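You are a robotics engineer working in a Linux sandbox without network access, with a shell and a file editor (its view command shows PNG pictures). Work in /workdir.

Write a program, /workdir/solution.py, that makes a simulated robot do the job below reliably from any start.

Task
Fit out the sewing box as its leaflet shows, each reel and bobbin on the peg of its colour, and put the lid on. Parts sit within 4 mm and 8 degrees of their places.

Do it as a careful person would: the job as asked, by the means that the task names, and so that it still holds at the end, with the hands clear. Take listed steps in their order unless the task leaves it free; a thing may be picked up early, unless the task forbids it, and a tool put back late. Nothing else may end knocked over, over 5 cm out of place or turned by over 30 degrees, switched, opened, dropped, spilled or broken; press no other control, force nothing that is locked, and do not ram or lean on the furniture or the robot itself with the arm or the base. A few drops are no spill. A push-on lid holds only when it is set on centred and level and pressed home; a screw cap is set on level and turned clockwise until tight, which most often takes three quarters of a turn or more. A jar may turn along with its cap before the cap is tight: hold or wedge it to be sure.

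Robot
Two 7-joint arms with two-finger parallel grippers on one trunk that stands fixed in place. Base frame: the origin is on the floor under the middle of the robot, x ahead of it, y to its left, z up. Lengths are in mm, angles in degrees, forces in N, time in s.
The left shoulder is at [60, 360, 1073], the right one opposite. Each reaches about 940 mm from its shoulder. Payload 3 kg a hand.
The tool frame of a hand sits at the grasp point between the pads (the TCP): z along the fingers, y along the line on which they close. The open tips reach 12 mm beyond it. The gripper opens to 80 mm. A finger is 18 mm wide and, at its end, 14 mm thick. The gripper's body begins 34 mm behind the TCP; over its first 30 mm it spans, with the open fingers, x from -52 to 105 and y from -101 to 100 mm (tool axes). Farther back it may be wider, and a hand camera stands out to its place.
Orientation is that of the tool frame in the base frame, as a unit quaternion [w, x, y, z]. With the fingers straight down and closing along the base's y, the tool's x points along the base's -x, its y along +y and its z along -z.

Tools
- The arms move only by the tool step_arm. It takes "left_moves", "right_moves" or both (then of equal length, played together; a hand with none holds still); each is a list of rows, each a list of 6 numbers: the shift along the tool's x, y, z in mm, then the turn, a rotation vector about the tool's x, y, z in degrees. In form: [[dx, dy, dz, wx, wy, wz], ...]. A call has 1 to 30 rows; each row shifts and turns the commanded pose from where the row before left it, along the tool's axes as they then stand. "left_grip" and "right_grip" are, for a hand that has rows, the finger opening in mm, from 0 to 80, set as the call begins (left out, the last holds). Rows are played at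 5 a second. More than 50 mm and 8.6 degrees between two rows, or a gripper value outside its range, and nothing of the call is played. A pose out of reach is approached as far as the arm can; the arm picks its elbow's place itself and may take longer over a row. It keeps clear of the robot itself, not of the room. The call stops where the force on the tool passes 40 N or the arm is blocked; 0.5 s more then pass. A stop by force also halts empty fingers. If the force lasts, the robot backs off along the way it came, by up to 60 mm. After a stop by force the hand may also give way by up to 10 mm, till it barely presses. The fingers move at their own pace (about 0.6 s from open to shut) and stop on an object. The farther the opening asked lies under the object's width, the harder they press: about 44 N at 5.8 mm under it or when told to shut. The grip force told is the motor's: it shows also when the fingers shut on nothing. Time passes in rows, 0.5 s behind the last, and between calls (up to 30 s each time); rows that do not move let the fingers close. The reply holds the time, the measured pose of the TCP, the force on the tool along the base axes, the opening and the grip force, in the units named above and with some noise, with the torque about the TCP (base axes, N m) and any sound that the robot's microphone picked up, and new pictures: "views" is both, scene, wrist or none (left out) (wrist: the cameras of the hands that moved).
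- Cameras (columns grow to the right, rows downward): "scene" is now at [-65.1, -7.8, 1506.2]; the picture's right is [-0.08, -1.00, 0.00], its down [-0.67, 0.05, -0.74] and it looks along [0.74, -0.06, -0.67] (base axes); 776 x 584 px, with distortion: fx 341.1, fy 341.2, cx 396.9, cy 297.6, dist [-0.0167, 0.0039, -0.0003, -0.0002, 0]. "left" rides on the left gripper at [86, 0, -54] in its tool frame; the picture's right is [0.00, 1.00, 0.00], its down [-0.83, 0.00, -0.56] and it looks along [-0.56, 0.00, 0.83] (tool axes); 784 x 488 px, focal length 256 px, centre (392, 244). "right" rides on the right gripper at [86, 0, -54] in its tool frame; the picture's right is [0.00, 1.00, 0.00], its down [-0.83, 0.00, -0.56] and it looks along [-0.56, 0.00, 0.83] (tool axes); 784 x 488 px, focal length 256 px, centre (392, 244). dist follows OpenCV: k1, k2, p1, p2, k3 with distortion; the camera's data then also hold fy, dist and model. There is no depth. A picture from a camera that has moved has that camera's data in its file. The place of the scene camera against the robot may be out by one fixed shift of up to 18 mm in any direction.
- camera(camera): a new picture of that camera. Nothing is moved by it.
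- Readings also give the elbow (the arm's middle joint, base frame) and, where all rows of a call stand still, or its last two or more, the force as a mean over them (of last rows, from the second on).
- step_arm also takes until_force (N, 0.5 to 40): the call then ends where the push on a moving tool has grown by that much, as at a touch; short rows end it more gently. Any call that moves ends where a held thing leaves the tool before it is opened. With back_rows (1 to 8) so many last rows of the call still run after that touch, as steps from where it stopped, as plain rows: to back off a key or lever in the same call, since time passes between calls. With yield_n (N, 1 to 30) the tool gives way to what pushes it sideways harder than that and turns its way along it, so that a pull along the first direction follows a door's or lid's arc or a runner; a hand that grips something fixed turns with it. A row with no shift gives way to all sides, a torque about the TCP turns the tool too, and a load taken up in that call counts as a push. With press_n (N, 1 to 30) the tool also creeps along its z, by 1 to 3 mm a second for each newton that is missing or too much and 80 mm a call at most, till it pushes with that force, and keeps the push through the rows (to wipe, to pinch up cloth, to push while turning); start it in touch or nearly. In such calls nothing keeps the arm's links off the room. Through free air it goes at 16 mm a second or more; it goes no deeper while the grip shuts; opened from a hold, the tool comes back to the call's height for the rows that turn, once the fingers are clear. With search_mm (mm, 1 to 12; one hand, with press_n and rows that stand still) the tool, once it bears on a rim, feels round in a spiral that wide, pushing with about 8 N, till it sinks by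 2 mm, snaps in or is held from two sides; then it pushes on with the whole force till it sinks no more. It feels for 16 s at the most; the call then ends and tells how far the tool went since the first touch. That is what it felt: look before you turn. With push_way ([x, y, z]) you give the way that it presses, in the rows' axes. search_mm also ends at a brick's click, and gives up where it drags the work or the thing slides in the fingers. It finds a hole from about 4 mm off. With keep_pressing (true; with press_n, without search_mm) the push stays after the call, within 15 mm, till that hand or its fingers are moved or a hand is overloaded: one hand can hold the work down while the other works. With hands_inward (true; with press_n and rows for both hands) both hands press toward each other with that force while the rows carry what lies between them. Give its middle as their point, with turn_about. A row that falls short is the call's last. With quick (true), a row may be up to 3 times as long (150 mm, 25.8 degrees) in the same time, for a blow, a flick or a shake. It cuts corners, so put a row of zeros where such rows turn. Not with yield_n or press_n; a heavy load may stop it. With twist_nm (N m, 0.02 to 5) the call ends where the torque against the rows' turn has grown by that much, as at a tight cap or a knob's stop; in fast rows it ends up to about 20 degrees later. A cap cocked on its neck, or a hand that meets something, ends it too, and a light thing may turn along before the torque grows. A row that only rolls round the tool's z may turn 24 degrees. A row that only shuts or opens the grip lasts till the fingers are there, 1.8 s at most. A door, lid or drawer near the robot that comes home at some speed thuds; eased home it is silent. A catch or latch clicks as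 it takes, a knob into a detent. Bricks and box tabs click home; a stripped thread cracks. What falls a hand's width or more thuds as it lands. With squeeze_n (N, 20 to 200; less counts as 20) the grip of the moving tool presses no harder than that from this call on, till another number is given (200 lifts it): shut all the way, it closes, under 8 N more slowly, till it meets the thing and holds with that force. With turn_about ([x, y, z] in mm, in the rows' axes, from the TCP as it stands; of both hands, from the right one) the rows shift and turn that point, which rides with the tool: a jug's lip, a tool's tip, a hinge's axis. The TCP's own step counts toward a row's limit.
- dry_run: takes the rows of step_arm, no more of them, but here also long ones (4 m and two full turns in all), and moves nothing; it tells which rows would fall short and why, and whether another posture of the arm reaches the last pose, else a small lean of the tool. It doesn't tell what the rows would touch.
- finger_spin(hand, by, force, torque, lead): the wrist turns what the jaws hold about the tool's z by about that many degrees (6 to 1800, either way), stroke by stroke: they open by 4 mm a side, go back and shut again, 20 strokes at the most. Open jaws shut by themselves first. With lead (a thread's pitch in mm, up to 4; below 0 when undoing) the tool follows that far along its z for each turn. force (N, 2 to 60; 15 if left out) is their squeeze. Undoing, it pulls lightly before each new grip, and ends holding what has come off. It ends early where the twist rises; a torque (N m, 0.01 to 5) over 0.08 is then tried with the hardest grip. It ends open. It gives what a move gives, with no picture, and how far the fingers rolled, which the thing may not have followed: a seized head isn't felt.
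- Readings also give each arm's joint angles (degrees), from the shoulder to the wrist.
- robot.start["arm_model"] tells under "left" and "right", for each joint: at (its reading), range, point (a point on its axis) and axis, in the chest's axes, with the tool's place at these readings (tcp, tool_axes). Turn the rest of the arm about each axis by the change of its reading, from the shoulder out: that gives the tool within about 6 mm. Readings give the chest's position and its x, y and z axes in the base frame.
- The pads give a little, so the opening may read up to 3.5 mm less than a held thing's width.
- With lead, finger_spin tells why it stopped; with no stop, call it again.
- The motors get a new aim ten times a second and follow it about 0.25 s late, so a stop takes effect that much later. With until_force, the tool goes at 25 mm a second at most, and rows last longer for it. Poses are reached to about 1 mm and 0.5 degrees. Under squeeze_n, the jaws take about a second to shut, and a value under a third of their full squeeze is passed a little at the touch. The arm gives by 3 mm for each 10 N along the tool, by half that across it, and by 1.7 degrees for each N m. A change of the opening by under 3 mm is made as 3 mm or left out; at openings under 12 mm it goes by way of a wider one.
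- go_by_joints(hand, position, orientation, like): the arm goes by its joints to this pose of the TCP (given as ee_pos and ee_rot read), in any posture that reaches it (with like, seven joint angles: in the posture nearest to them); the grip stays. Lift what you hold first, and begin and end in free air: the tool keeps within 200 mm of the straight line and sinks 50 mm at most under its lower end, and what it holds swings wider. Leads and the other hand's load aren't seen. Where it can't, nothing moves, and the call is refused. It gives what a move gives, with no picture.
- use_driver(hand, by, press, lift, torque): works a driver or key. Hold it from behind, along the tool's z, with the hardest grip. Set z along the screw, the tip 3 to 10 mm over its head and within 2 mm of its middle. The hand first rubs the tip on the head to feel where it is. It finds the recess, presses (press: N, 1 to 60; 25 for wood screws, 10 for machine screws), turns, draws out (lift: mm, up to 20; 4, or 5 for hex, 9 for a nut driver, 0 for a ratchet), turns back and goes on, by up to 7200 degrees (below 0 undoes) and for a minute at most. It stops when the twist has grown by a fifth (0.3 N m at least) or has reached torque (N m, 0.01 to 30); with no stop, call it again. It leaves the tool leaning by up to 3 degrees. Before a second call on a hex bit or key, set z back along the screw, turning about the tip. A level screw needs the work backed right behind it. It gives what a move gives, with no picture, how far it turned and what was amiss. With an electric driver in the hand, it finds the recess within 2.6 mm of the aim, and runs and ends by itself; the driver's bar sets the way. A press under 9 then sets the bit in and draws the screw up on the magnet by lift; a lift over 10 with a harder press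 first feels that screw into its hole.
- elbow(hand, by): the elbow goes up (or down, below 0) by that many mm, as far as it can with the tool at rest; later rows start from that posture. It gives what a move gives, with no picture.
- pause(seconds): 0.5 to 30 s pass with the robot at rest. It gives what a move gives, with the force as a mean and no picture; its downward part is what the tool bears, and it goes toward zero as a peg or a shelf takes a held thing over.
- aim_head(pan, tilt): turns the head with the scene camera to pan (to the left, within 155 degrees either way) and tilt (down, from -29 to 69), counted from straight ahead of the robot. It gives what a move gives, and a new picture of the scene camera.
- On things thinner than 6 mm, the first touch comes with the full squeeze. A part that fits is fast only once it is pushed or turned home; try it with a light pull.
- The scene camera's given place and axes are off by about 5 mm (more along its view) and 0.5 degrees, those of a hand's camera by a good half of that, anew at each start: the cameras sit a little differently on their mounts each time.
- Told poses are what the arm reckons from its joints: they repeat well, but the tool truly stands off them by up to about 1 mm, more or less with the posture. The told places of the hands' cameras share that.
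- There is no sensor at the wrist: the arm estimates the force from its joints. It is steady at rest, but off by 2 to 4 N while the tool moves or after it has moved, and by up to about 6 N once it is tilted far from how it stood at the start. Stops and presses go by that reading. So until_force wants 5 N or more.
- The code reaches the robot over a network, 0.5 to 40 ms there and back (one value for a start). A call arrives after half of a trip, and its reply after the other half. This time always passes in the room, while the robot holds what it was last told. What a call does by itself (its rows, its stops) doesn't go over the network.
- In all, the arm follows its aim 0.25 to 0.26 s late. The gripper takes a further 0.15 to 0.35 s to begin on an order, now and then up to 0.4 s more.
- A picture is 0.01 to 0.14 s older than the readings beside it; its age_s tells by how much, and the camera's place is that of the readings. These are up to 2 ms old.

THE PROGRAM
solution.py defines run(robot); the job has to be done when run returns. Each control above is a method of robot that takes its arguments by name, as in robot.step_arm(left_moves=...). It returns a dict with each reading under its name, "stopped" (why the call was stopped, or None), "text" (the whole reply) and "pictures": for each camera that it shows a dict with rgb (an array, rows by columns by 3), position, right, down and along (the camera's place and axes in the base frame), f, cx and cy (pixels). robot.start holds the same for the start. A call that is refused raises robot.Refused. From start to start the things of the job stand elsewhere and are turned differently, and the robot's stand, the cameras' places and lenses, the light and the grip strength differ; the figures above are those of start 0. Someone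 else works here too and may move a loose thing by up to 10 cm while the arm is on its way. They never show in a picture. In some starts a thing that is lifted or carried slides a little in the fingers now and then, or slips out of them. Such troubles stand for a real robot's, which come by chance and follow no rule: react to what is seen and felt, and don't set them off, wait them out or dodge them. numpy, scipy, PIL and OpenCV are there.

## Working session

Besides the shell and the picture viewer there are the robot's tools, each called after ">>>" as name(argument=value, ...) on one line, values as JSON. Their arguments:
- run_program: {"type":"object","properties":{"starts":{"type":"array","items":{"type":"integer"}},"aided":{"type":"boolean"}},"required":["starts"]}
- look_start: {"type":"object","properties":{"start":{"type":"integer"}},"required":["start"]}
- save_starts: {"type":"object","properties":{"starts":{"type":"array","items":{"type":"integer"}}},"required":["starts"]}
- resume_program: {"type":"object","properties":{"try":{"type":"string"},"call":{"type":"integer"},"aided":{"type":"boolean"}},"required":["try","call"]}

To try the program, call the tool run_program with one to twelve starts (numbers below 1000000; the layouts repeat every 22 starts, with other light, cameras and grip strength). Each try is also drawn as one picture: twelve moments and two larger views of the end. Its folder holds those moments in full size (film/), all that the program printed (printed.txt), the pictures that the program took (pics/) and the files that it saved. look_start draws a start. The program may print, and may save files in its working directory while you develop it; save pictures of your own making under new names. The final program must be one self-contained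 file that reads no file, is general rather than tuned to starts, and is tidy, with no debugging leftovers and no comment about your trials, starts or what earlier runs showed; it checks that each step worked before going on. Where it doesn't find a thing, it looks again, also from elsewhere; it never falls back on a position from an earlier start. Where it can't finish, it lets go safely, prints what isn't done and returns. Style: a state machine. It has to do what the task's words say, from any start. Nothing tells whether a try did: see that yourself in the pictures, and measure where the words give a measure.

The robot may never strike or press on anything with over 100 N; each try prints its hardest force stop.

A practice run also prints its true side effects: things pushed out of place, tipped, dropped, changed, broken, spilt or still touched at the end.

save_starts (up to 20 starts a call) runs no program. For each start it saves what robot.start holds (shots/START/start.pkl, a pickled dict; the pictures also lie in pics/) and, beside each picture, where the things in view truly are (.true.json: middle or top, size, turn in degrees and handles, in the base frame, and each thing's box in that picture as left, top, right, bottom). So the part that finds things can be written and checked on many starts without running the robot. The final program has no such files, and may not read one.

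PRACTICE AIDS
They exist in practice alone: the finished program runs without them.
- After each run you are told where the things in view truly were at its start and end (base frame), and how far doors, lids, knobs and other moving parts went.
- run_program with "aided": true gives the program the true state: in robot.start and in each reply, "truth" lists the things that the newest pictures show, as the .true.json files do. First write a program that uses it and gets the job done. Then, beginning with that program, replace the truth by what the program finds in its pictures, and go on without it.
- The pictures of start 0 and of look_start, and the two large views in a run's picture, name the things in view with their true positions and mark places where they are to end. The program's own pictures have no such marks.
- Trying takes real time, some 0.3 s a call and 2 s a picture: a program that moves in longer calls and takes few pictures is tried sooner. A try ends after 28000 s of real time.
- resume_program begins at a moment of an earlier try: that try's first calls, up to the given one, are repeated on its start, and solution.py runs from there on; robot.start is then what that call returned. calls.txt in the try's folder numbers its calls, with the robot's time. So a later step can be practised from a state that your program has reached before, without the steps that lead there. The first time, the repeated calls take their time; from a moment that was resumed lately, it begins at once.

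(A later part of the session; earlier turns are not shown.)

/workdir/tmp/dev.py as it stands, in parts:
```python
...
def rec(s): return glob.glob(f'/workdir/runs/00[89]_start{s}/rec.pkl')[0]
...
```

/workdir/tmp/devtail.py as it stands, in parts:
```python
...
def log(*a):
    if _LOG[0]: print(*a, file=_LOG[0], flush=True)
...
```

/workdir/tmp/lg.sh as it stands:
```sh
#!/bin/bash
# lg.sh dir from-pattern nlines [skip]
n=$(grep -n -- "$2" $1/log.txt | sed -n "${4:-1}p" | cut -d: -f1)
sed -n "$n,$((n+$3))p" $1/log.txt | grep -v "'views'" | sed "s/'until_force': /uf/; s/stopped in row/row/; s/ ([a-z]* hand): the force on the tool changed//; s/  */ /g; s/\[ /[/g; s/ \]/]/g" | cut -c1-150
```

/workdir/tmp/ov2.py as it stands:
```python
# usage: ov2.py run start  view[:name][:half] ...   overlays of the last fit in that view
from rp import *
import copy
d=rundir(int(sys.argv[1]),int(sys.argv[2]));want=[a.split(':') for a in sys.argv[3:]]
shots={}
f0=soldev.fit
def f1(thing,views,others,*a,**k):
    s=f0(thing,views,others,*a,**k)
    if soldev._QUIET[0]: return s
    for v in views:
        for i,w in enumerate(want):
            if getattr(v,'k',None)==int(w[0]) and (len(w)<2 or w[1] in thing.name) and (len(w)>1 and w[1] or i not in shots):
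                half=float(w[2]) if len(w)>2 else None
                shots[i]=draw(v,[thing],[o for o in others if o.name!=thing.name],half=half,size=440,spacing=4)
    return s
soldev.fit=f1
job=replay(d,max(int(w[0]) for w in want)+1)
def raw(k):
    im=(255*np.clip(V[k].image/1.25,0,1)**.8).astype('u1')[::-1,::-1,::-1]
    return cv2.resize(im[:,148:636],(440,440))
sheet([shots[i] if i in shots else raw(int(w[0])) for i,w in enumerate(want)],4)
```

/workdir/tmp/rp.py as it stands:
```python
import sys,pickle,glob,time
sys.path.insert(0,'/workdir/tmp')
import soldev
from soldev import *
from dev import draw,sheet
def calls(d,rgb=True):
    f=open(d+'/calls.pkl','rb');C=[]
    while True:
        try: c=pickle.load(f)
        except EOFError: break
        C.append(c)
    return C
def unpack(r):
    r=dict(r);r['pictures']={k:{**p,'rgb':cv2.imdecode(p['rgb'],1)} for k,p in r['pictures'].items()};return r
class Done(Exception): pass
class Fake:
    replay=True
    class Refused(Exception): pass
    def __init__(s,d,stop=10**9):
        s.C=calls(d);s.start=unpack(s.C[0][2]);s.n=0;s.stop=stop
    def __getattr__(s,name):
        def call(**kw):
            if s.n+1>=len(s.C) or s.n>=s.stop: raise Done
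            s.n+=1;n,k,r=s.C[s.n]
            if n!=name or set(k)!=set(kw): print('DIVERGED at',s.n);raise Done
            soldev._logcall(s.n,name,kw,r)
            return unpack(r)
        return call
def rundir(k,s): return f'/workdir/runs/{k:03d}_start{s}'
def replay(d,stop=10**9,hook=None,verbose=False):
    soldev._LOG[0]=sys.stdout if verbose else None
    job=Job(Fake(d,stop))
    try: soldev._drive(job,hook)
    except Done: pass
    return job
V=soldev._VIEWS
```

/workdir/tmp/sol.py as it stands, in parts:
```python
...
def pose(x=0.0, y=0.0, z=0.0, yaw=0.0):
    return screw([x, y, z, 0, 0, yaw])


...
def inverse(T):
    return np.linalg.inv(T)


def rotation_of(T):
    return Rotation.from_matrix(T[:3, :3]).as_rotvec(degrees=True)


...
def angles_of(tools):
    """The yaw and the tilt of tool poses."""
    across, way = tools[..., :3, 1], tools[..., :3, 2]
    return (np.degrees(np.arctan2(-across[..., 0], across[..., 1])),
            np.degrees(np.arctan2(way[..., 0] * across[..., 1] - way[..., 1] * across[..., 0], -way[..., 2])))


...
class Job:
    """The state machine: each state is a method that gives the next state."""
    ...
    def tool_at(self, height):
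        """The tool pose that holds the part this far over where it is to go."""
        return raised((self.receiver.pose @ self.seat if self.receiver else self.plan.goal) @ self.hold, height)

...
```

```bash
cd /workdir/tmp; python ov2.py 12 31 34 39:divider 41:divider 41:box; cp a.png b.png; python ov2.py 12 24 458 465 >/dev/null; python -c "
import cv2,numpy as np
cv2.imwrite('a.png',np.vstack([cv2.imread('b.png'),cv2.imread('a.png')]))"; cd ../runs; ../tmp/lg.sh 012_start37 "approach green reel" 34
```

```text
STATE approach green reel
 plan right cost 0.6 fall 0.4 pick [40. 5.] 549 place [59.68 4.99] 687 hold [0. 0. 28.] to rack
 #192 r 22 {'right_grip': 34.0} t374 [690.4, -468.7, 849.0] F [0.2, -0.4, -0.4] o 33.8 
 fit green reel [193] sup 0.91 at [689.37 -469.39 740.18] d [-0.25 -0.41 0.] [0. 0. 0.]
 #194 r 4 {uf10} t378 [690.4, -469.0, 792.3] F [-0.2, -0.1, 1.1] o 33.8 
 fit green reel [195] sup 0.91 at [689.34 -469.11 740.18] d [-0.03 0.29 0.] [0. 0. 0.]
 fit green reel [193, 195] sup 0.91 at [688.75 -469.7 740.92] d [-0.62 -0.31 0.74] [0. 0. 0.]
 #196 r 2 t380 [689.4, -470.1, 790.6] F [0.1, 0.1, 0.9] o 33.8 
 #197 r 9 {uf8} t382 [689.3, -469.5, 769.8] F [0.3, -0.5, 1.0] o 33.8 
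STATE grasp green reel
 #198 r 6 {'squeeze_n': 200.0, 'right_grip': 0.0} t384 [689.3, -469.6, 769.8] F [0.1, -0.3, 0.8] o 23.8 
 fit green reel [199] sup 0.87 at [688.86 -469.84 740.92] d [-0.06 0.07 0.] [0. 0. 0.]
 fit green reel [199] sup 0.85 at [688.77 -469.92 741.03] d [-0.09 -0.07 0.11] [0.15 -0.17 -0.]
STATE carry green reel
 #200 r 5 t387 [689.3, -469.6, 784.4] F [0.2, -0.1, -2.1] o 23.8 
 #201 r 2 t388 [689.0, -469.8, 793.1] F [0.3, -0.9, -1.7] o 23.8 
 #202 r 21 t389 [715.8, -398.8, 817.2] F [-0.3, -2.5, -0.5] o 0.0 STOP row 6 (right hand): the held thing left the tool; 
STATE dropped green reel
 #203 r 3 t390 [715.5, -398.4, 856.8] F [-0.4, -0.4, 0.5] o 0.0 
STATE search_again green reel
 #204 r 9 {'right_grip': 80.0} t393 [668.9, -530.2, 899.6] F [0.3, 0.2, 0.2] o 79.8 
 #206 r 13 {'right_grip': 80.0} t397 [669.1, -430.1, 899.9] F [-0.7, -1.3, 0.8] o 79.8 
 search green reel (array([708.7, -456.8, 740.2]), np.float64(0.0), 0) 0.21
 #208 r 15 {'right_grip': 80.0} t401 [450.3, -420.4, 1048.9] F [1.5, 0.4, 0.2] o 79.8 
 #209 l 14 {'left_grip': 80.0} t404 [646.0, 280.9, 966.0] F [-1.1, 0.8, 0.0] o 79.9 
 #211 l 8 {'left_grip': 80.0} t407 [765.0, 331.1, 925.1] F [0.4, -1.8, 1.7] o 79.9 
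 #213 l 11 {'left_grip': 80.0} t411 [700.6, 340.5, 926.2] F [0.9, 0.7, 0.2] o 79.9 
```

View /workdir/tmp/a.png

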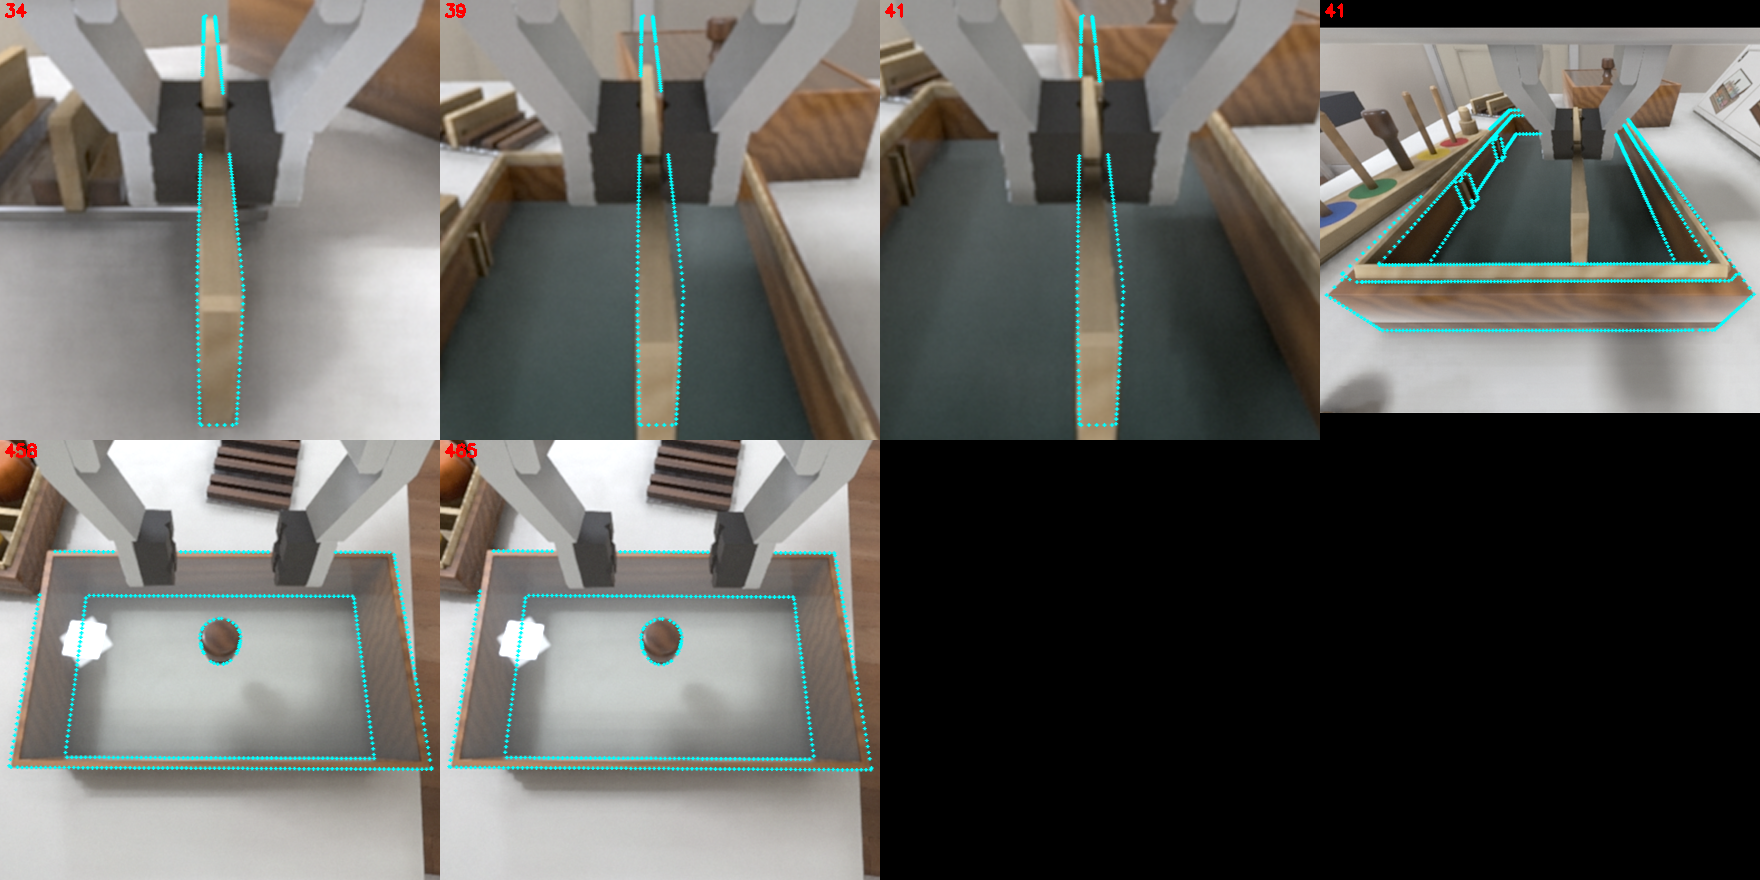

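```bash
cd /workdir/tmp; cat > ins.py <<'E'
# list every insertion: result, blocked height, errors as the program believed them
from rp import *
for a in sys.argv[2:]:
    d=rundir(int(sys.argv[1]),int(a));prev=[None]
    def hook(job,st):
        if prev[0]=='insert' or st=='zzz':
            pass
        prev[0]=st
    ins=Job.insert
    def insert(self):
        arm=self.arm;f=arm.follow;rec=[]
        def follow(*a,**k):
            r=f(*a,**k)
            if 'until_force' in k: rec.append((r,inverse(self.tool_at(0)@inverse(self.hold))@arm.pose@inverse(self.hold)))
            return r
        arm.follow=follow;n=ins(self);del arm.follow
        if not all(r for r,_ in rec): 
            E=rec[-1][1];print(a,self.part.name,arm.side[0],'tilt %.0f'%angles_of(arm.pose)[1],'off',self.plan.hold[1,3],'at',E[:3,3],rotation_of(E),'open',arm.opening,'call',arm.robot.n,n.__name__)
        return n
    insert.__name__='insert';Job.insert=insert
    last=[int(l.split()[0][1:]) for l in open(d+'/log.txt') if 'STOP' in l]
    if last: replay(d,last[-1]+3)
    Job.insert=ins
E
export OMP_NUM_THREADS=1; (python ins.py 12 24 27 28 37 > d1.log & python ins.py 12 26 >d2.log; wait); cat d1.log d2.log; cd ../runs;  ../tmp/lg.sh 012_start28 "align first short" 12;  ../tmp/lg.sh 012_start26 "grasp needle" 60
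```

```text
24 long divider l tilt 20 off -75.0 at [-0.14  0.16  1.15] [ 0.44 -0.06  0.08] open 4.3 call 46 release
24 second short divider l tilt -14 off 0.0 at [0.8  0.87 0.67] [ 0.01  0.05 -0.16] open 3.8 call 91 release
27 first short divider l tilt -1 off 0.0 at [ 0.34 -0.3   1.36] [-0.32 -0.12 -0.04] open 4.1 call 67 release
28 long divider l tilt -1 off -90.0 at [ 0.37 -0.6   0.2 ] [ 0.24 -0.07 -0.06] open 4.2 call 76 release
28 first short divider l tilt -0 off 0.0 at [ 0.12 -0.31 10.86] [ 0.22 -0.12 -0.09] open 4.2 call 99 align
28 first short divider l tilt -0 off 0.0 at [ 0.17 -0.04 10.48] [ 0.19 -0.11  0.  ] open 4.2 call 107 align
28 first short divider l tilt -0 off 0.0 at [ 0.05 -0.15 10.8 ] [0.01 0.09 0.05] open 4.2 call 115 align
Stopped, the first short divider would not go in. Not done: first short divider, second short divider, rack, red reel, yellow reel, green reel, blue reel, red bobbin, yellow bobbin, green bobbin, blue bobbin, needle case, thimble, pincushion, tape measure, button tin, lid.
28 first short divider l tilt 0 off 0.0 at [-0.08 -0.62 10.9 ] [-0.16  0.17  0.01] open 4.2 call 122 finish
37 long divider r tilt 20 off -15.0 at [ 0.44 -0.62 19.14] [-0.    0.12 -0.03] open 4.2 call 44 align
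37 first short divider l tilt 19 off 20.0 at [-0.41  0.01  7.78] [-0.18  0.08  0.05] open 4.4 call 75 align
37 first short divider l tilt 18 off 20.0 at [ 0.3  -0.44  6.9 ] [-0.01  0.14 -0.  ] open 4.4 call 83 align
26 needle case r tilt 14 off 0.0 at [-0.61 -0.61 13.68] [-0.16  0.09  0.13] open 15.1 call 336 align
Stopped, the needle case would not go in. Not done: needle case, thimble, pincushion, tape measure, button tin, lid.
26 needle case r tilt 16 off 0.0 at [ 0.06 -0.52 16.84] [-0.1  -0.14 -0.12] open 15.4 call 342 finish
STATE align first short divider
 #92 l 2 {uf10} t197 [745.4, 29.6, 837.2] F [-2.4, 2.1, -0.2] o 4.2 
 fit first short divider [93] sup 0.91 at [745.3 29.26 814.82] d [-0.3 -0.12 -0.78] [-0.06 0.8 0.05]
 fit box [93] sup 0.85 at [763.99 -9.44 740.3] d [0.04 -0.38 -0.74] [0. 0. -0.]
 #94 l 5 {uf10} t200 [744.8, 29.5, 804.1] F [-2.0, 2.7, -1.4] o 4.2 
 fit first short divider [95] sup 0.93 at [744.75 29.41 781.56] d [-0.14 -0.04 0.14] [-0.07 0.51 0.03]
 fit box [93, 95] sup 0.85 at [763.87 -9.46 740.4] d [-0.12 -0.02 0.11] [0. 0. 0.03]
 #96 l 2 t202 [745.0, 29.5, 801.1] F [-1.8, 3.2, -2.1] o 4.2 
STATE insert first short divider
 #97 l 10 {uf7} t204 [744.8, 29.3, 788.3] F [-2.4, 1.6, 0.7] o 4.2 
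 #98 l 9 {uf7} t206 [745.0, 29.1, 782.0] F [-2.0, 3.2, 2.0] o 4.2 STOP row 6 
STATE grasp needle case
 #309 r 6 {'squeeze_n': 200.0, 'right_grip': 0.0} t604 [805.5, -329.0, 782.9] F [2.2, 1.7, 2.3] o 15.1 
 fit needle case [310] sup 0.64 at [805.4 -329.21 740.15] d [0.05 -0.04 0.] [0. 0. 0.]
 fit needle case [310] sup 0.51 at [805.62 -328.92 737.59] d [0.22 0.29 -2.56] [0.41 -0.33 0.]
STATE carry needle case
 #311 r 5 t607 [806.4, -329.3, 798.2] F [1.8, 0.5, 1.9] o 15.1 
 #312 r 14 t610 [809.6, -105.5, 865.5] F [2.8, -0.5, 1.8] o 15.1 
 #313 r 2 {uf10} t612 [809.4, -105.4, 844.9] F [3.1, 2.0, 4.0] o 15.1 
STATE align needle case
 #314 r 2 {uf10} t613 [809.4, -105.4, 845.0] F [3.2, 2.2, 4.2] o 15.1 
 fit needle case [315] sup 0.67 at [808.84 -105.8 802.46] d [-0.46 -0.21 0.2] [-0.3 0.3 -0.]
 fit rack [315] sup 0.75 at [810.93 -9.67 748.04] d [0.54 -0.2 -0.14] [0. 0. -0.22]
 #316 r 5 {uf10} t616 [809.8, -105.7, 807.8] F [1.1, 0.0, 0.9] o 15.1 
 fit needle case [317] sup 0.37 at [808.98 -105.8 765.43] d [-0.22 -0.05 -2.5] [-0.04 0.09 0.]
 fit rack [315, 317] sup 0.65 at [810.75 -9.6 748.46] d [-0.18 0.08 0.42] [-0. 0. -0.01]
 #318 r 2 t618 [809.8, -105.9, 805.7] F [3.0, 1.6, 2.0] o 15.1 
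STATE insert needle case
 #319 r 10 {uf7} t620 [810.3, -105.6, 794.9] F [1.2, 0.5, 6.0] o 15.1 
 #320 r 2 {uf7} t621 [810.3, -105.5, 794.8] F [2.0, 0.9, 8.8] o 15.1 
 #321 r 6 t623 [809.5, -105.7, 803.3] F [3.0, 0.9, 3.1] o 15.1 
STATE align needle case
 #322 r 5 {uf10} t625 [809.7, -105.9, 840.6] F [2.6, 1.0, 2.7] o 15.1 
 fit needle case [323] sup 0.66 at [809.41 -105.71 798.34] d [0.25 0.28 -2.34] [0.43 -0.31 0.]
 fit rack [323] sup 0.74 at [810.77 -9.36 748.31] d [0.02 0.23 -0.15] [0. 0. -0.05]
 #324 r 5 {uf10} t628 [809.3, -105.7, 807.4] F [2.6, 0.4, 3.2] o 15.1 
 fit needle case [325] sup 0.36 at [808.86 -105.87 764.93] d [-0.13 0.02 -2.78] [0.04 0.01 0.]
 fit rack [323, 325] sup 0.67 at [810.64 -9.13 748.25] d [-0.13 0.23 -0.06] [0. -0. 0.01]
 #326 r 2 t630 [809.3, -104.6, 804.6] F [1.4, 0.9, 2.5] o 15.1 
STATE insert needle case
 #327 r 10 {uf7} t632 [810.0, -104.9, 794.7] F [1.1, 0.3, 7.6] o 15.1 
 #328 r 2 {uf7} t633 [809.9, -104.9, 794.7] F [1.9, -0.3, 8.8] o 15.1 
 #329 r 6 t635 [809.8, -105.0, 802.5] F [2.9, 1.0, 1.9] o 15.1 
STATE align needle case
 #330 r 5 {uf10} t637 [810.0, -104.6, 840.5] F [3.2, 0.6, 2.8] o 15.1 
 fit needle case [331] sup 0.57 at [809.5 -105.23 799.21] d [0.01 -0.41 -1.28] [-0.42 0.04 -0.]
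 fit rack [331] sup 0.72 at [811.31 -9.33 748.08] d [0.67 -0.19 -0.17] [0. 0. 0.05]
 #332 r 5 {uf10} t640 [809.9, -105.0, 805.4] F [1.7, 1.3, 3.4] o 15.1 
 fit needle case [333] sup 0.31 at [809.19 -105.8 766.] d [-0.21 -0.16 -1.07] [-0.22 0.12 -0.]
 fit rack [331, 333] sup 0.64 at [811.06 -9.26 748.4] d [-0.25 0.06 0.32] [0. 0. 0.05]
 #334 r 2 t642 [810.3, -105.1, 803.4] F [2.7, -2.0, 4.3] o 15.1 
STATE insert needle case
 #335 r 10 {uf7} t644 [810.5, -105.5, 803.0] F [2.6, -0.3, 2.8] o 15.1 STOP row 5 
 #336 r 5 t645 [810.2, -104.4, 812.2] F [2.7, 0.4, 2.6] o 15.1 
STATE align needle case
 #337 r 4 {uf10} t647 [810.2, -104.5, 838.5] F [1.2, 1.5, 2.1] o 15.1 
 fit needle case [338] sup 0.43 at [809.4 -105.65 799.85] d [-0.11 -0.56 -1.4] [-0.66 0.18 -0.]
 fit rack [338] sup 0.65 at [811.47 -9.72 748.23] d [0.4 -0.46 -0.17] [0. -0. 0.04]
 #339 r 5 {uf10} t650 [810.2, -104.6, 804.5] F [1.1, 0.8, 2.0] o 15.1 
 fit needle case [340] sup 0.33 at [809.27 -105.27 766.79] d [-0.09 -0.07 -1.6] [-0.1 0.01 0.]
 fit rack [338, 340] sup 0.65 at [811.42 -9.5 748.43] d [-0.05 0.22 0.2] [-0. -0. 0.]
 #341 r 2 t652 [810.7, -104.5, 804.2] F [-1.1, -2.3, 8.7] o 15.1 
STATE insert needle case
```

```bash
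cd /workdir; ls; ls tmp src runs; wc -l src/*.py; cat src/p0_head.py src/p1_geometry.py src/p2_models.py
```

```text
pics
runs
shots
solution.py
src
start0
tmp
runs:
002_start1
004_start0
005_start0
006_start0
007_start0
008_start0
008_start1
008_start10
008_start2
008_start3
008_start4
008_start5
008_start6
008_start7
008_start8
008_start9
009_start11
009_start12
009_start13
009_start14
009_start15
009_start16
009_start17
009_start18
009_start19
009_start20
009_start21
010_start24
010_start25
010_start26
010_start27
010_start28
010_start29
010_start30
010_start31
010_start32
010_start33
010_start34
010_start35
011_start8
012_start24
012_start26
012_start27
012_start28
012_start31
012_start37

src:
p0_head.py
p1_geometry.py
p2_models.py
p3_vision.py
p4_finding.py
p5_arm.py
p6_planning.py
p7_job.py

tmp:
__pycache__
a.png
b.png
ba.py
ba2.py
ba8.log
ba9.log
build.sh
cal.pkl
cal.py
col.py
cols.pkl
d1.log
d2.log
det.py
det0.pkl
det1.pkl
det10.pkl
det11.pkl
det12.pkl
det13.pkl
det14.pkl
det15.pkl
det16.pkl
det17.pkl
det18.pkl
det19.pkl
det2.pkl
det20.pkl
det21.pkl
det3.pkl
det4.pkl
det5.pkl
det6.pkl
det7.pkl
det8.pkl
det9.pkl
detall.sh
dev.py
devtail.py
ed.py
geo.py
geom.py
hand.py
init22.py
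ins.py
leaf.py
leafall.py
leaflet.png
lg.sh
m.py
meas.py
ov.py
ov0.png
ov1.png
ov2.py
p005.pkl
plansim.py
poses22.pkl
probe_lib.py
q005.pkl
rp.py
sheet.py
sol.py
soldev.py
t.py
t2.py
v.py
   19 src/p0_head.py
  112 src/p1_geometry.py
  124 src/p2_models.py
  183 src/p3_vision.py
  160 src/p4_finding.py
  129 src/p5_arm.py
  140 src/p6_planning.py
  357 src/p7_job.py
 1224 total
"""Fits out the sewing box as its leaflet shows and puts the lid on.

Every thing is modelled as a few coloured convex solids. The hand cameras find the things by
colour and fit the outlines of these solids to the pictures; the same solids tell which grips
keep the hand clear. A state machine takes the parts in the leaflet's order.
Lengths are in mm, angles in degrees, poses are 4 x 4 matrices in the base frame.
"""
import collections
import copy
import dataclasses
import functools
import itertools

import cv2
import numpy as np
from scipy import ndimage
from scipy.spatial import ConvexHull
from scipy.spatial.transform import Rotation


# ---------------------------------------------------------------- poses and solids

def pose(x=0.0, y=0.0, z=0.0, yaw=0.0):
    return screw([x, y, z, 0, 0, yaw])


def screw(motion, pivot=(0, 0, 0)):
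    """The pose that turns by motion[3:] about the pivot and then shifts by motion[:3]."""
    T = np.eye(4)
    T[:3, :3] = Rotation.from_rotvec(np.array(motion[3:], float), degrees=True).as_matrix()
    T[:3, 3] = np.add(motion[:3], pivot) - T[:3, :3] @ pivot
    return T


def apply(T, points):
    return np.asarray(points, float) @ T[:3, :3].T + T[:3, 3]


def inverse(T):
    return np.linalg.inv(T)


def rotation_of(T):
    return Rotation.from_matrix(T[:3, :3]).as_rotvec(degrees=True)


def yaw_of(T):
    return np.degrees(np.arctan2(T[1, 0] - T[0, 1], T[0, 0] + T[1, 1]))


def lean_of(T):
    return np.degrees(np.arccos(np.clip(T[2, 2], -1, 1)))


def wrap(angle):
    return (angle + 180) % 360 - 180


def norm(vectors):
    return np.linalg.norm(vectors, axis=-1)


class Solid:
    """A convex solid of one stuff."""

    def __init__(self, corners, stuff):
        hull = ConvexHull(corners)
        self.stuff, self.corners, self.triangles = stuff, hull.points, hull.simplices
        self.centre = self.corners.mean(0)
        self.radius = norm(self.corners - self.centre).max()
        self.planes, face = np.unique(hull.equations.round(5) + 0.0, axis=0, return_inverse=True)
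        face = face.ravel()
        self.edges = np.array([(*np.delete(triangle, k), face[i], face[j])
                               for i, triangle in enumerate(hull.simplices)
                               for k, j in enumerate(hull.neighbors[i]) if face[i] < face[j]])

    def outline(self, eye):
        """Both ends of the edges that bound the solid as seen from the eye."""
        front = self.planes[:, :3] @ eye + self.planes[:, 3] > 0
        edges = self.edges[front[self.edges[:, 2]] != front[self.edges[:, 3]]]
        return self.corners[edges[:, 0]], self.corners[edges[:, 1]]

    def hit(self, eye, rays):
        """How far the unit rays go till they enter the solid."""
        reach = np.full(len(rays), np.inf)
        aim = self.centre - eye
        near = np.flatnonzero(aim @ aim - (rays @ aim) ** 2 < self.radius ** 2)
        if len(near):
            slope = rays[near] @ self.planes[:, :3].T + 1e-12
            t = -(self.planes[:, :3] @ eye + self.planes[:, 3]) / slope
            enter, leave = np.where(slope < 0, t, -np.inf).max(1), np.where(slope > 0, t, np.inf).min(1)
            reach[near] = np.where((enter < leave) & (enter > 0), enter, np.inf)
        return reach

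    def distance(self, points):
        return (points @ self.planes[:, :3].T + self.planes[:, 3]).max(-1)

    def skin(self, spacing=2.5):
        """Points spread over the surface."""
        points = []
        for a, b, c in self.corners[self.triangles]:
            n = int(max(norm(a - b), norm(b - c), norm(c - a)) / spacing) + 1
            i, j = np.nonzero(np.add.outer(np.arange(n + 1), np.arange(n + 1)) <= n)
            points.append(a + np.outer(i / n, b - a) + np.outer(j / n, c - a))
        return thinned(np.vstack(points), spacing)


def thinned(points, spacing):
    return points[np.unique(np.round(points / spacing), axis=0, return_index=True)[1]]


def block(xs, ys, zs, stuff):
    return Solid(np.array(list(itertools.product(xs, ys, zs)), float), stuff)


def turned(profile, stuff, x=0.0, y=0.0):
    """A solid turned about an upright axis from its (radius, height) profile."""
    angles = np.radians(np.arange(0, 360, 15))
    return Solid(np.vstack([np.c_[x + 1.005 * r * np.cos(angles), y + 1.005 * r * np.sin(angles), np.full(24, z)]
                            for r, z in profile]), stuff)


def drum(radius, low, high, stuff, x=0.0, y=0.0):
    return turned([(radius, low), (radius, high)], stuff, x, y)


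def frame(outer, inner, zs, stuff):
    """Four walls between two rectangles, each given by its half sizes."""
    return [wall for s in (1, -1) for wall in (
        block((s * inner[0], s * outer[0]), (-outer[1], outer[1]), zs, stuff),
        block((-outer[0], outer[0]), (s * inner[1], s * outer[1]), zs, stuff))]


# ---------------------------------------------------------------- what the things look like

# Colours against the white of the table.
STUFF = {
    'table': (0.85, 0.85, 0.85), 'label': (0.92, 0.92, 0.9), 'finger': (0.65, 0.65, 0.66), 'pad': (0.21, 0.21, 0.21),
    'walnut': (0.39, 0.27, 0.18), 'beech': (0.76, 0.63, 0.47), 'felt': (0.33, 0.41, 0.41), 'rail': (0.3, 0.23, 0.18),
    'hole': (0.17, 0.13, 0.1), 'socket': (0.3, 0.24, 0.17), 'brass': (0.64, 0.5, 0.2),
    'red': (0.62, 0.21, 0.21), 'yellow': (0.78, 0.65, 0.2), 'green': (0.23, 0.44, 0.29), 'blue': (0.22, 0.33, 0.59),
    'purple': (0.42, 0.28, 0.54), 'orange': (0.75, 0.4, 0.19), 'teal': (0.19, 0.43, 0.44), 'pink': (0.85, 0.5, 0.66),
}
PEGS = {'red': 64.0, 'yellow': 32.0, 'green': -32.0, 'blue': -64.0}
FLOOR, WALL_TOP, LIP_TOP, BOARD, SOCKET = 8.0, 30.0, 35.0, 14.0, 10.0
SLOTS, SLOT_FLOOR = {'long divider': 34.0, 'first short divider': 0.0, 'second short divider': -34.0}, 4.0
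CROSS_X, GROOVE_Y, RACK_X, POST_Y = 13.6, 38.2, 44.0, 96.0


def box_solids():
    ribs = [block((CROSS_X + k * 3.1, CROSS_X + k * 6.4), (s * 109, s * 113), (FLOOR, 28), 'beech')
            for s in (1, -1) for k in (1, -1)]
    ribs += [block((-64, -60), (s * GROOVE_Y + k * 3.1, s * GROOVE_Y + k * 6.4), (FLOOR, 28), 'beech')
             for s in (1, -1) for k in (1, -1)]
    return (frame((72, 121.5), (64, 113.2), (0, WALL_TOP), 'walnut')
            + frame((67.3, 116.4), (63.7, 112.7), (WALL_TOP, LIP_TOP), 'beech')
            + [block((-64, 64), (-113.2, 113.2), (0, FLOOR), 'felt')] + ribs)


def lid_solids():
    return frame((72.2, 121.6), (68.5, 117.9), (0, 54), 'walnut') + [
        block((-70, 70), (-120, 120), (51, 54), 'body'),
        turned([(10, 54), (6, 64)], 'walnut'), turned([(11.5, 64.5), (11.5, 75), (9.5, 77.5)], 'walnut')]


def divider_solids(half, notches, notched, whole):
    ends = [-half, *[n + s * 3.1 for n in notches for s in (-1, 1)], half]
    return [block((-2.5, 2.5), (-half, half), whole, 'beech')] + [
        block((-2.5, 2.5), ends[i:i + 2], notched, 'beech') for i in range(0, len(ends), 2)]


def holder_solids(filled):
    solids = [block((x + s * 2.7, x + s * 10.7), (-38, 38), (2, 11), 'rail') for x in SLOTS.values() for s in (1, -1)]
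    if filled:
        solids += [block((x - 2.5, x + 2.5), (-half, half), (SLOT_FLOOR, SLOT_FLOOR + 22), 'beech')
                   for x, half in zip(SLOTS.values(), (112.5, 44, 44))]
    return solids


def rack_solids():
    solids = [block((-19, 19), (-112, 112), (0, BOARD), 'beech'), drum(8.5, BOARD, BOARD + 0.1, 'socket', y=-POST_Y),
              drum(9.4, BOARD, 27, 'beech', y=POST_Y), drum(6, 27, 41, 'beech', y=POST_Y),
              drum(4.6, BOARD, 44, 'walnut'), turned([(7.8, 44), (7.8, 57.5), (5.8, 60)], 'walnut')]
    for colour, y in PEGS.items():
        solids += [drum(14.6, BOARD, BOARD + 0.2, colour, y=y), turned([(3, BOARD), (3, 63), (1.8, 66)], 'beech', y=y)]
    return solids


def reel_solids(colour):
    return [turned([(11.5, 0), (12.2, 1), (11.9, 2.5)], 'beech'), drum(11.4, 2.5, 33.5, colour),
            turned([(11.9, 33.5), (12.2, 35), (11.5, 36)], 'beech'),
            drum(10.5, 36, 36.05, colour), drum(5, 36, 36.1, 'beech'), drum(3.6, 36, 36.15, 'hole')]


def bobbin_solids(colour):
    return [drum(10, 0, 1.3, colour), drum(9.1, 1.3, 10.7, colour), drum(10, 10.7, 12, colour),
            drum(3.4, 12, 12.1, 'hole')]


@functools.cache
def hand_solids(opening):
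    """The fingers, the body, the camera and the wrist in the tool frame."""
    solids = []
    for s in (1, -1):
        def prism(stuff, *levels):
            return Solid(np.array([(0.6 + k * half, s * (opening / 2 + y), z)
                                   for half, ys, z in levels for y in ys for k in (1, -1)]), stuff)
        solids += [prism('pad', (10.1, (0.2, 8.2), -5.8), (7.0, (-0.5, 10.0), 10.2)),
                   prism('finger', (10.1, (8.2, 13.2), -5.8), (7.0, (10.0, 14.8), 10.2)),
                   prism('finger', (10.1, (8.2, 13.7), -5.8), (10.9, (17.9, 24.5), -23.6)),
                   prism('finger', (10.9, (11.5, 24.5), -23.6), (9.5, (11.5, 25.0), -42)),
                   block((-9, 9), (s * opening / 2, s * (opening / 2 + 14.5)), (-6, 12), 'body')]
    body = [(s * x, y, z) for s in (1, -1) for y in (-102, 102) for x, z in ((21, -34), (31, -60), (31, -105))]
    camera = [(x, y, z) for y in (-14, 14) for x, z in ((72, -60), (90, -49), (111, -71), (93, -85), (30, -105))]
    return solids + [Solid(np.array(body, float), 'body'), Solid(np.array(camera, float), 'body'),
                     block((-52, -28), (-16, 16), (-84, -44), 'body'), drum(46, -220, -105, 'body')]


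def catalogue():
    shapes = {
        'box': box_solids(), 'lid': lid_solids(), 'rack': rack_solids(), 'holder': holder_solids(True),
        'long divider': divider_solids(112.5, (-GROOVE_Y, GROOVE_Y), (11, 22), (0, 11)),
        'first short divider': divider_solids(44, (-33.5,), (0, 11.5), (11.5, 22)),
        'second short divider': divider_solids(44, (-33.5,), (0, 11.5), (11.5, 22)),
        'needle case': [turned([(7.8, 0), (7.8, 50), (6.7, 53), (3.9, 55.2), (1, 56)], 'purple'),
                        drum(8, 36, 39, 'brass')],
        'thimble': [drum(9.5, 0, 2, 'brass'), turned([(9, 2), (8.6, 14), (7.8, 19), (6.4, 22)], 'brass')],
        'pincushion': [drum(26.5, 0, 9.5, 'beech'),
                       turned([(25.5, 9.5), (26, 17), (24.8, 26), (20.5, 32), (6, 35.5)], 'orange')],
        'tape measure': [turned([(24, 0), (26, 2), (26, 18), (24, 20)], 'teal'), drum(16, 20, 20.1, 'label'),
                         block((-28, -25), (-4, 4), (6, 14), 'finger')],
        'button tin': [drum(25.5, 0, 16, 'pink'), turned([(27, 16), (27, 25.5), (25.5, 27)], 'pink')],
    }
    for colour in PEGS:
        shapes[colour + ' reel'], shapes[colour + ' bobbin'] = reel_solids(colour), bobbin_solids(colour)
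    return shapes


class Thing:
    def __init__(self, name, solids, at=None):
        self.name, self.solids, self.pose = name, solids, at
        self.round = name.split()[-1] not in ('box', 'lid', 'rack', 'holder', 'divider')
        self.sided = name in ('rack', 'holder')
        telling = {solid.stuff for solid in solids} - {'beech', 'label', 'hole', 'socket', 'finger', 'rail', 'body'}
        self.marks = telling - {'walnut', 'brass'} or telling or {'beech'}
        self._skin = None

    @property
    def place(self):
        return self.pose[:3, 3]

    def skin(self):
        if self._skin is None:
            self._skin = thinned(np.vstack([solid.skin() for solid in self.solids]), 2.5)
        return self._skin
```

```bash
cd /workdir; cat src/p3_vision.py
```

```text
# ---------------------------------------------------------------- seeing

class View:
    """A picture with the pose of its camera, in colours against the white of the table."""

    def __init__(self, picture, camera, hand):
        self.camera, self.hand, self.memo = camera, hand, {}
        self.focal, self.middle = picture['f'], np.array([picture['cx'], picture['cy']]) - 0.5
        rgb = picture['rgb'].astype(np.float32)
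        self.size = np.array(rgb.shape[1::-1])
        rays = self.rays(np.mgrid[:self.size[1]:6, :self.size[0]:6][::-1].reshape(2, -1).T)
        ground = rgb[::6, ::6].reshape(-1, 3)[rays[:, 2] < -0.3]
        white = np.ones(3)
        for tolerance in (0.4, 0.15, 0.08):
            level = ground / white
            plain = ground[np.ptp(level, axis=1) < tolerance * level.mean(1)]
            if len(plain) > 30:
                white = np.median(plain[plain.sum(1) >= np.median(plain.sum(1))], axis=0)
        self.image = rgb / np.maximum(white, 60).astype(np.float32)

    def project(self, points):
        seen = apply(inverse(self.camera), points)
        depth = np.maximum(seen[..., 2:], 1e-3)
        return seen[..., :2] / depth * self.focal + self.middle

    def rays(self, pixels):
        rays = np.c_[(pixels - self.middle) / self.focal, np.ones(len(pixels))] @ self.camera[:3, :3].T
        return rays / norm(rays)[:, None]

    def shows(self, pixels, border=3):
        return ((pixels > border) & (pixels < self.size - 1 - border)).all(-1)

    def colours(self, pixels, image=None):
        """The picture's values at a two-dimensional array of pixels."""
        grid = np.clip(pixels, -1e4, 1e4).astype(np.float32)
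        return cv2.remap(self.image if image is None else image, grid[..., 0], grid[..., 1], cv2.INTER_LINEAR,
                         borderMode=cv2.BORDER_REPLICATE)

    def cast(self, pixels, things):
        """The solids of the things, and at each pixel the index of the foremost one (-1: the table) and its range."""
        rays, solids = self.rays(pixels), []
        foremost, reach = np.full(len(rays), -1), np.full(len(rays), np.inf)
        for thing in things:
            eye, local = apply(inverse(thing.pose), self.camera[:3, 3]), rays @ thing.pose[:3, :3]
            for solid in thing.solids:
                if solid.stuff != 'body':
                    t = solid.hit(eye, local)
                    foremost[t < reach] = len(solids)
                    reach = np.minimum(t, reach)
                    solids.append(solid)
        return solids, foremost, reach


class Outline:
    """Points on the visible outline of a thing's solids in one view, with the colour step expected across each."""

    def __init__(self, view, thing, others, spacing=3.0):
        self.view = view
        eye = apply(inverse(thing.pose), view.camera[:3, 3])
        points, ways, owners = [], [], []
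        for index, solid in enumerate(s for s in thing.solids if s.stuff != 'body'):
            a, b = solid.outline(eye)
            run = np.r_[0, np.cumsum(norm(b - a) * view.focal / np.maximum(norm((a + b) / 2 - eye), 50))]
            at = np.arange(spacing / 2, run[-1], spacing)
            edge = np.searchsorted(run, at) - 1
            points.append(a[edge] + (b - a)[edge] * ((at - run[edge]) / np.diff(run)[edge])[:, None])
            ways.append(np.c_[(b - a)[edge] / norm(b - a)[edge, None], solid.centre - points[-1]])
            owners.append(np.full(len(at), index))
        points, ways, owners = apply(thing.pose, np.vstack(points)), np.vstack(ways), np.concatenate(owners)
        pixels = view.project(points)
        keep = view.shows(pixels)
        points, ways, owners, pixels = points[keep], ways[keep], owners[keep], pixels[keep]
        along = view.project(points + 0.1 * ways[:, :3] @ thing.pose[:3, :3].T) - pixels
        inward = view.project(points + 0.01 * ways[:, 3:] @ thing.pose[:3, :3].T) - pixels
        normals = along[:, ::-1] * (1, -1) / (norm(along)[:, None] + 1e-12)
        normals *= np.where((normals * inward).sum(1) > 0, -1, 1)[:, None]

        scene = [thing] + [other for other in (*others, view.hand) if other.name != thing.name]
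        solids, foremost, reach = view.cast(np.vstack([pixels - 0.8 * normals, pixels + 0.8 * normals]), scene)
        stuff = np.array([solid.stuff for solid in solids] + ['table'])[foremost].reshape(2, -1)
        foremost, reach = foremost.reshape(2, -1), reach.reshape(2, -1)
        hidden = (foremost[1] > owners.max(initial=0)) & (reach[1] < norm(points - view.camera[:3, 3]) - 5)
        keep = (foremost[0] == owners) & (stuff[0] != stuff[1]) & ~hidden
        self.points, self.pixels, self.normals = points[keep], pixels[keep], normals[keep]
        self.stuff = stuff[:, keep]
        self.gauges = np.array([gauge(*pair) for pair in self.stuff.T]).reshape(-1, 3)

    def __len__(self):
        return len(self.points)

    def steps(self, offsets):
        """The colour step found at these offsets along each normal, as a share of the expected one."""
        lines = self.pixels[:, None] + offsets[:, None] * self.normals[:, None]
        inner, outer = (self.view.colours(lines + s * self.normals[:, None]) for s in (-1, 1))
        light = (inner + outer).mean((1, 2)) / [np.mean(STUFF[a]) + np.mean(STUFF[b]) for a, b in self.stuff.T]
        jump = (inner - outer) / np.clip(light, 0.6, 1.3)[:, None, None]
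        steps = np.einsum('nsc,nc->ns', jump, self.gauges)
        unsigned = (self.stuff[0] == 'finger') & (self.stuff[1] != 'pad')
        steps[unsigned] = norm(jump[unsigned]) / 0.4
        return steps

    def rates(self, motions):
        """How far each point moves along its normal, in pixels, for each of these small motions."""
        return np.array([((self.view.project(apply(T, self.points)) - self.pixels) * self.normals).sum(1)
                         for T in motions]).T


@functools.cache
def gauge(inner, outer):
    """The weights of red, green and blue that best tell two stuffs apart, whatever their shading."""
    a, b = np.array(STUFF[inner]), np.array(STUFF[outer])
    weights = np.linalg.solve(0.004 * np.eye(3) + 0.04 * (np.outer(a, a) + np.outer(b, b)), a - b)
    return weights / (weights @ (a - b))


STEP = 0.5


def best_motion(outlines, motions, span):
    """The amounts of the given small motions (each of its own scale) that bring the outlines onto edges.

    Searches about span scales wide, narrowing a cloud of guesses on ever sharper edges, then fits to a
    fraction of a pixel. Gives the amounts and the share of the outline that lies on an edge.
    """
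    rates = np.vstack([outline.rates(motions(outline.view)) for outline in outlines]) / SMALL
    reach = int(min(60, 3 + 1.5 * span * np.percentile(norm(rates), 80)) / STEP)
    offsets = np.arange(-reach, reach + 1) * STEP
    steps = np.vstack([outline.steps(offsets) for outline in outlines])
    rows = np.arange(len(steps))
    strength = np.tanh(2 * np.maximum(steps, 0)) ** 2
    amounts, spread = np.zeros(rates.shape[1]), np.eye(rates.shape[1]) * span ** 2
    dice = np.random.default_rng(0)
    for _ in range(8):
        blur = 0.25 * np.median(np.sqrt(np.einsum('ni,ij,nj->n', rates, spread, rates)))
        if blur < 0.15:
            break
        soft = ndimage.gaussian_filter1d(strength, blur / STEP, axis=1, mode='constant')
        guesses = np.vstack([amounts, dice.multivariate_normal(amounts, spread, 400)])
        some = rows[::len(rows) // 700 + 1]
        index = np.clip(np.rint(guesses @ rates[some].T / STEP).astype(int) + reach, 0, 2 * reach)
        best = guesses[np.argsort(-soft[some, index].sum(1))[:30]]
        amounts, spread = best[:8].mean(0), 0.15 * spread + 0.85 * np.cov(best.T).reshape(spread.shape)
    for window in (2.0, 1.5, 1.0, 1.0):
        expected = rates @ amounts
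        peak = np.clip((np.maximum(steps, 0) * np.exp(-0.5 * ((offsets - expected[:, None]) / (1.5 * window)) ** 2))
                       .argmax(1), 2, 2 * reach - 2)
        for _ in range(2):
            peak = np.clip(peak + np.array([steps[rows, peak + k] for k in (-1, 0, 1)]).argmax(0) - 1, 2, 2 * reach - 2)
        low, mid, high = (steps[rows, peak + k] for k in (-2, 0, 2))
        found = offsets[peak] + np.clip(STEP * (high - low) / np.maximum(2 * mid - low - high, 1e-3), -0.5, 0.5)
        weight = strength[rows, peak] / (1 + ((found - expected) / (0.6 * window)) ** 2) ** 2
        normal = rates.T @ (rates * weight[:, None]) / 4
        amounts = np.linalg.solve(normal + np.eye(len(amounts)), rates.T @ (weight * found) / 4)
    miss = found - rates @ amounts
    return amounts, np.mean((np.abs(miss) < 1.3) & (mid > 0.2)), (miss, mid, normal)


SMALL = 0.01


def fit(thing, views, others, freedoms, span=1.0, pivot=None):
    """Moves the thing within its freedoms (rows of shift and turn) till its outline matches the views.

    Gives the share of the outline that is seen, 0 if too little of it is in view.
    """
    freedoms, support = np.array(freedoms, float), 0.0
    for width in (span, 0.25 * span, 0.0):
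        outlines = [o for o in (Outline(view, thing, others) for view in views) if len(o)]
        if sum(map(len, outlines)) < 12:
            return 0.0
        about = thing.place.copy() if pivot is None else pivot
        motions = [screw(SMALL * freedom, about) for freedom in freedoms]
        amounts, support, _ = best_motion(outlines, lambda view: motions, width)
        thing.pose = screw(amounts @ freedoms, about) @ thing.pose
    return support


def sliding(shift, turn=0.0, rise=0.0):
    """The freedoms of a thing that stands on something level."""
    rows = np.diag([shift, shift, rise, 0, 0, turn])
    return rows[rows.any(1)]
```

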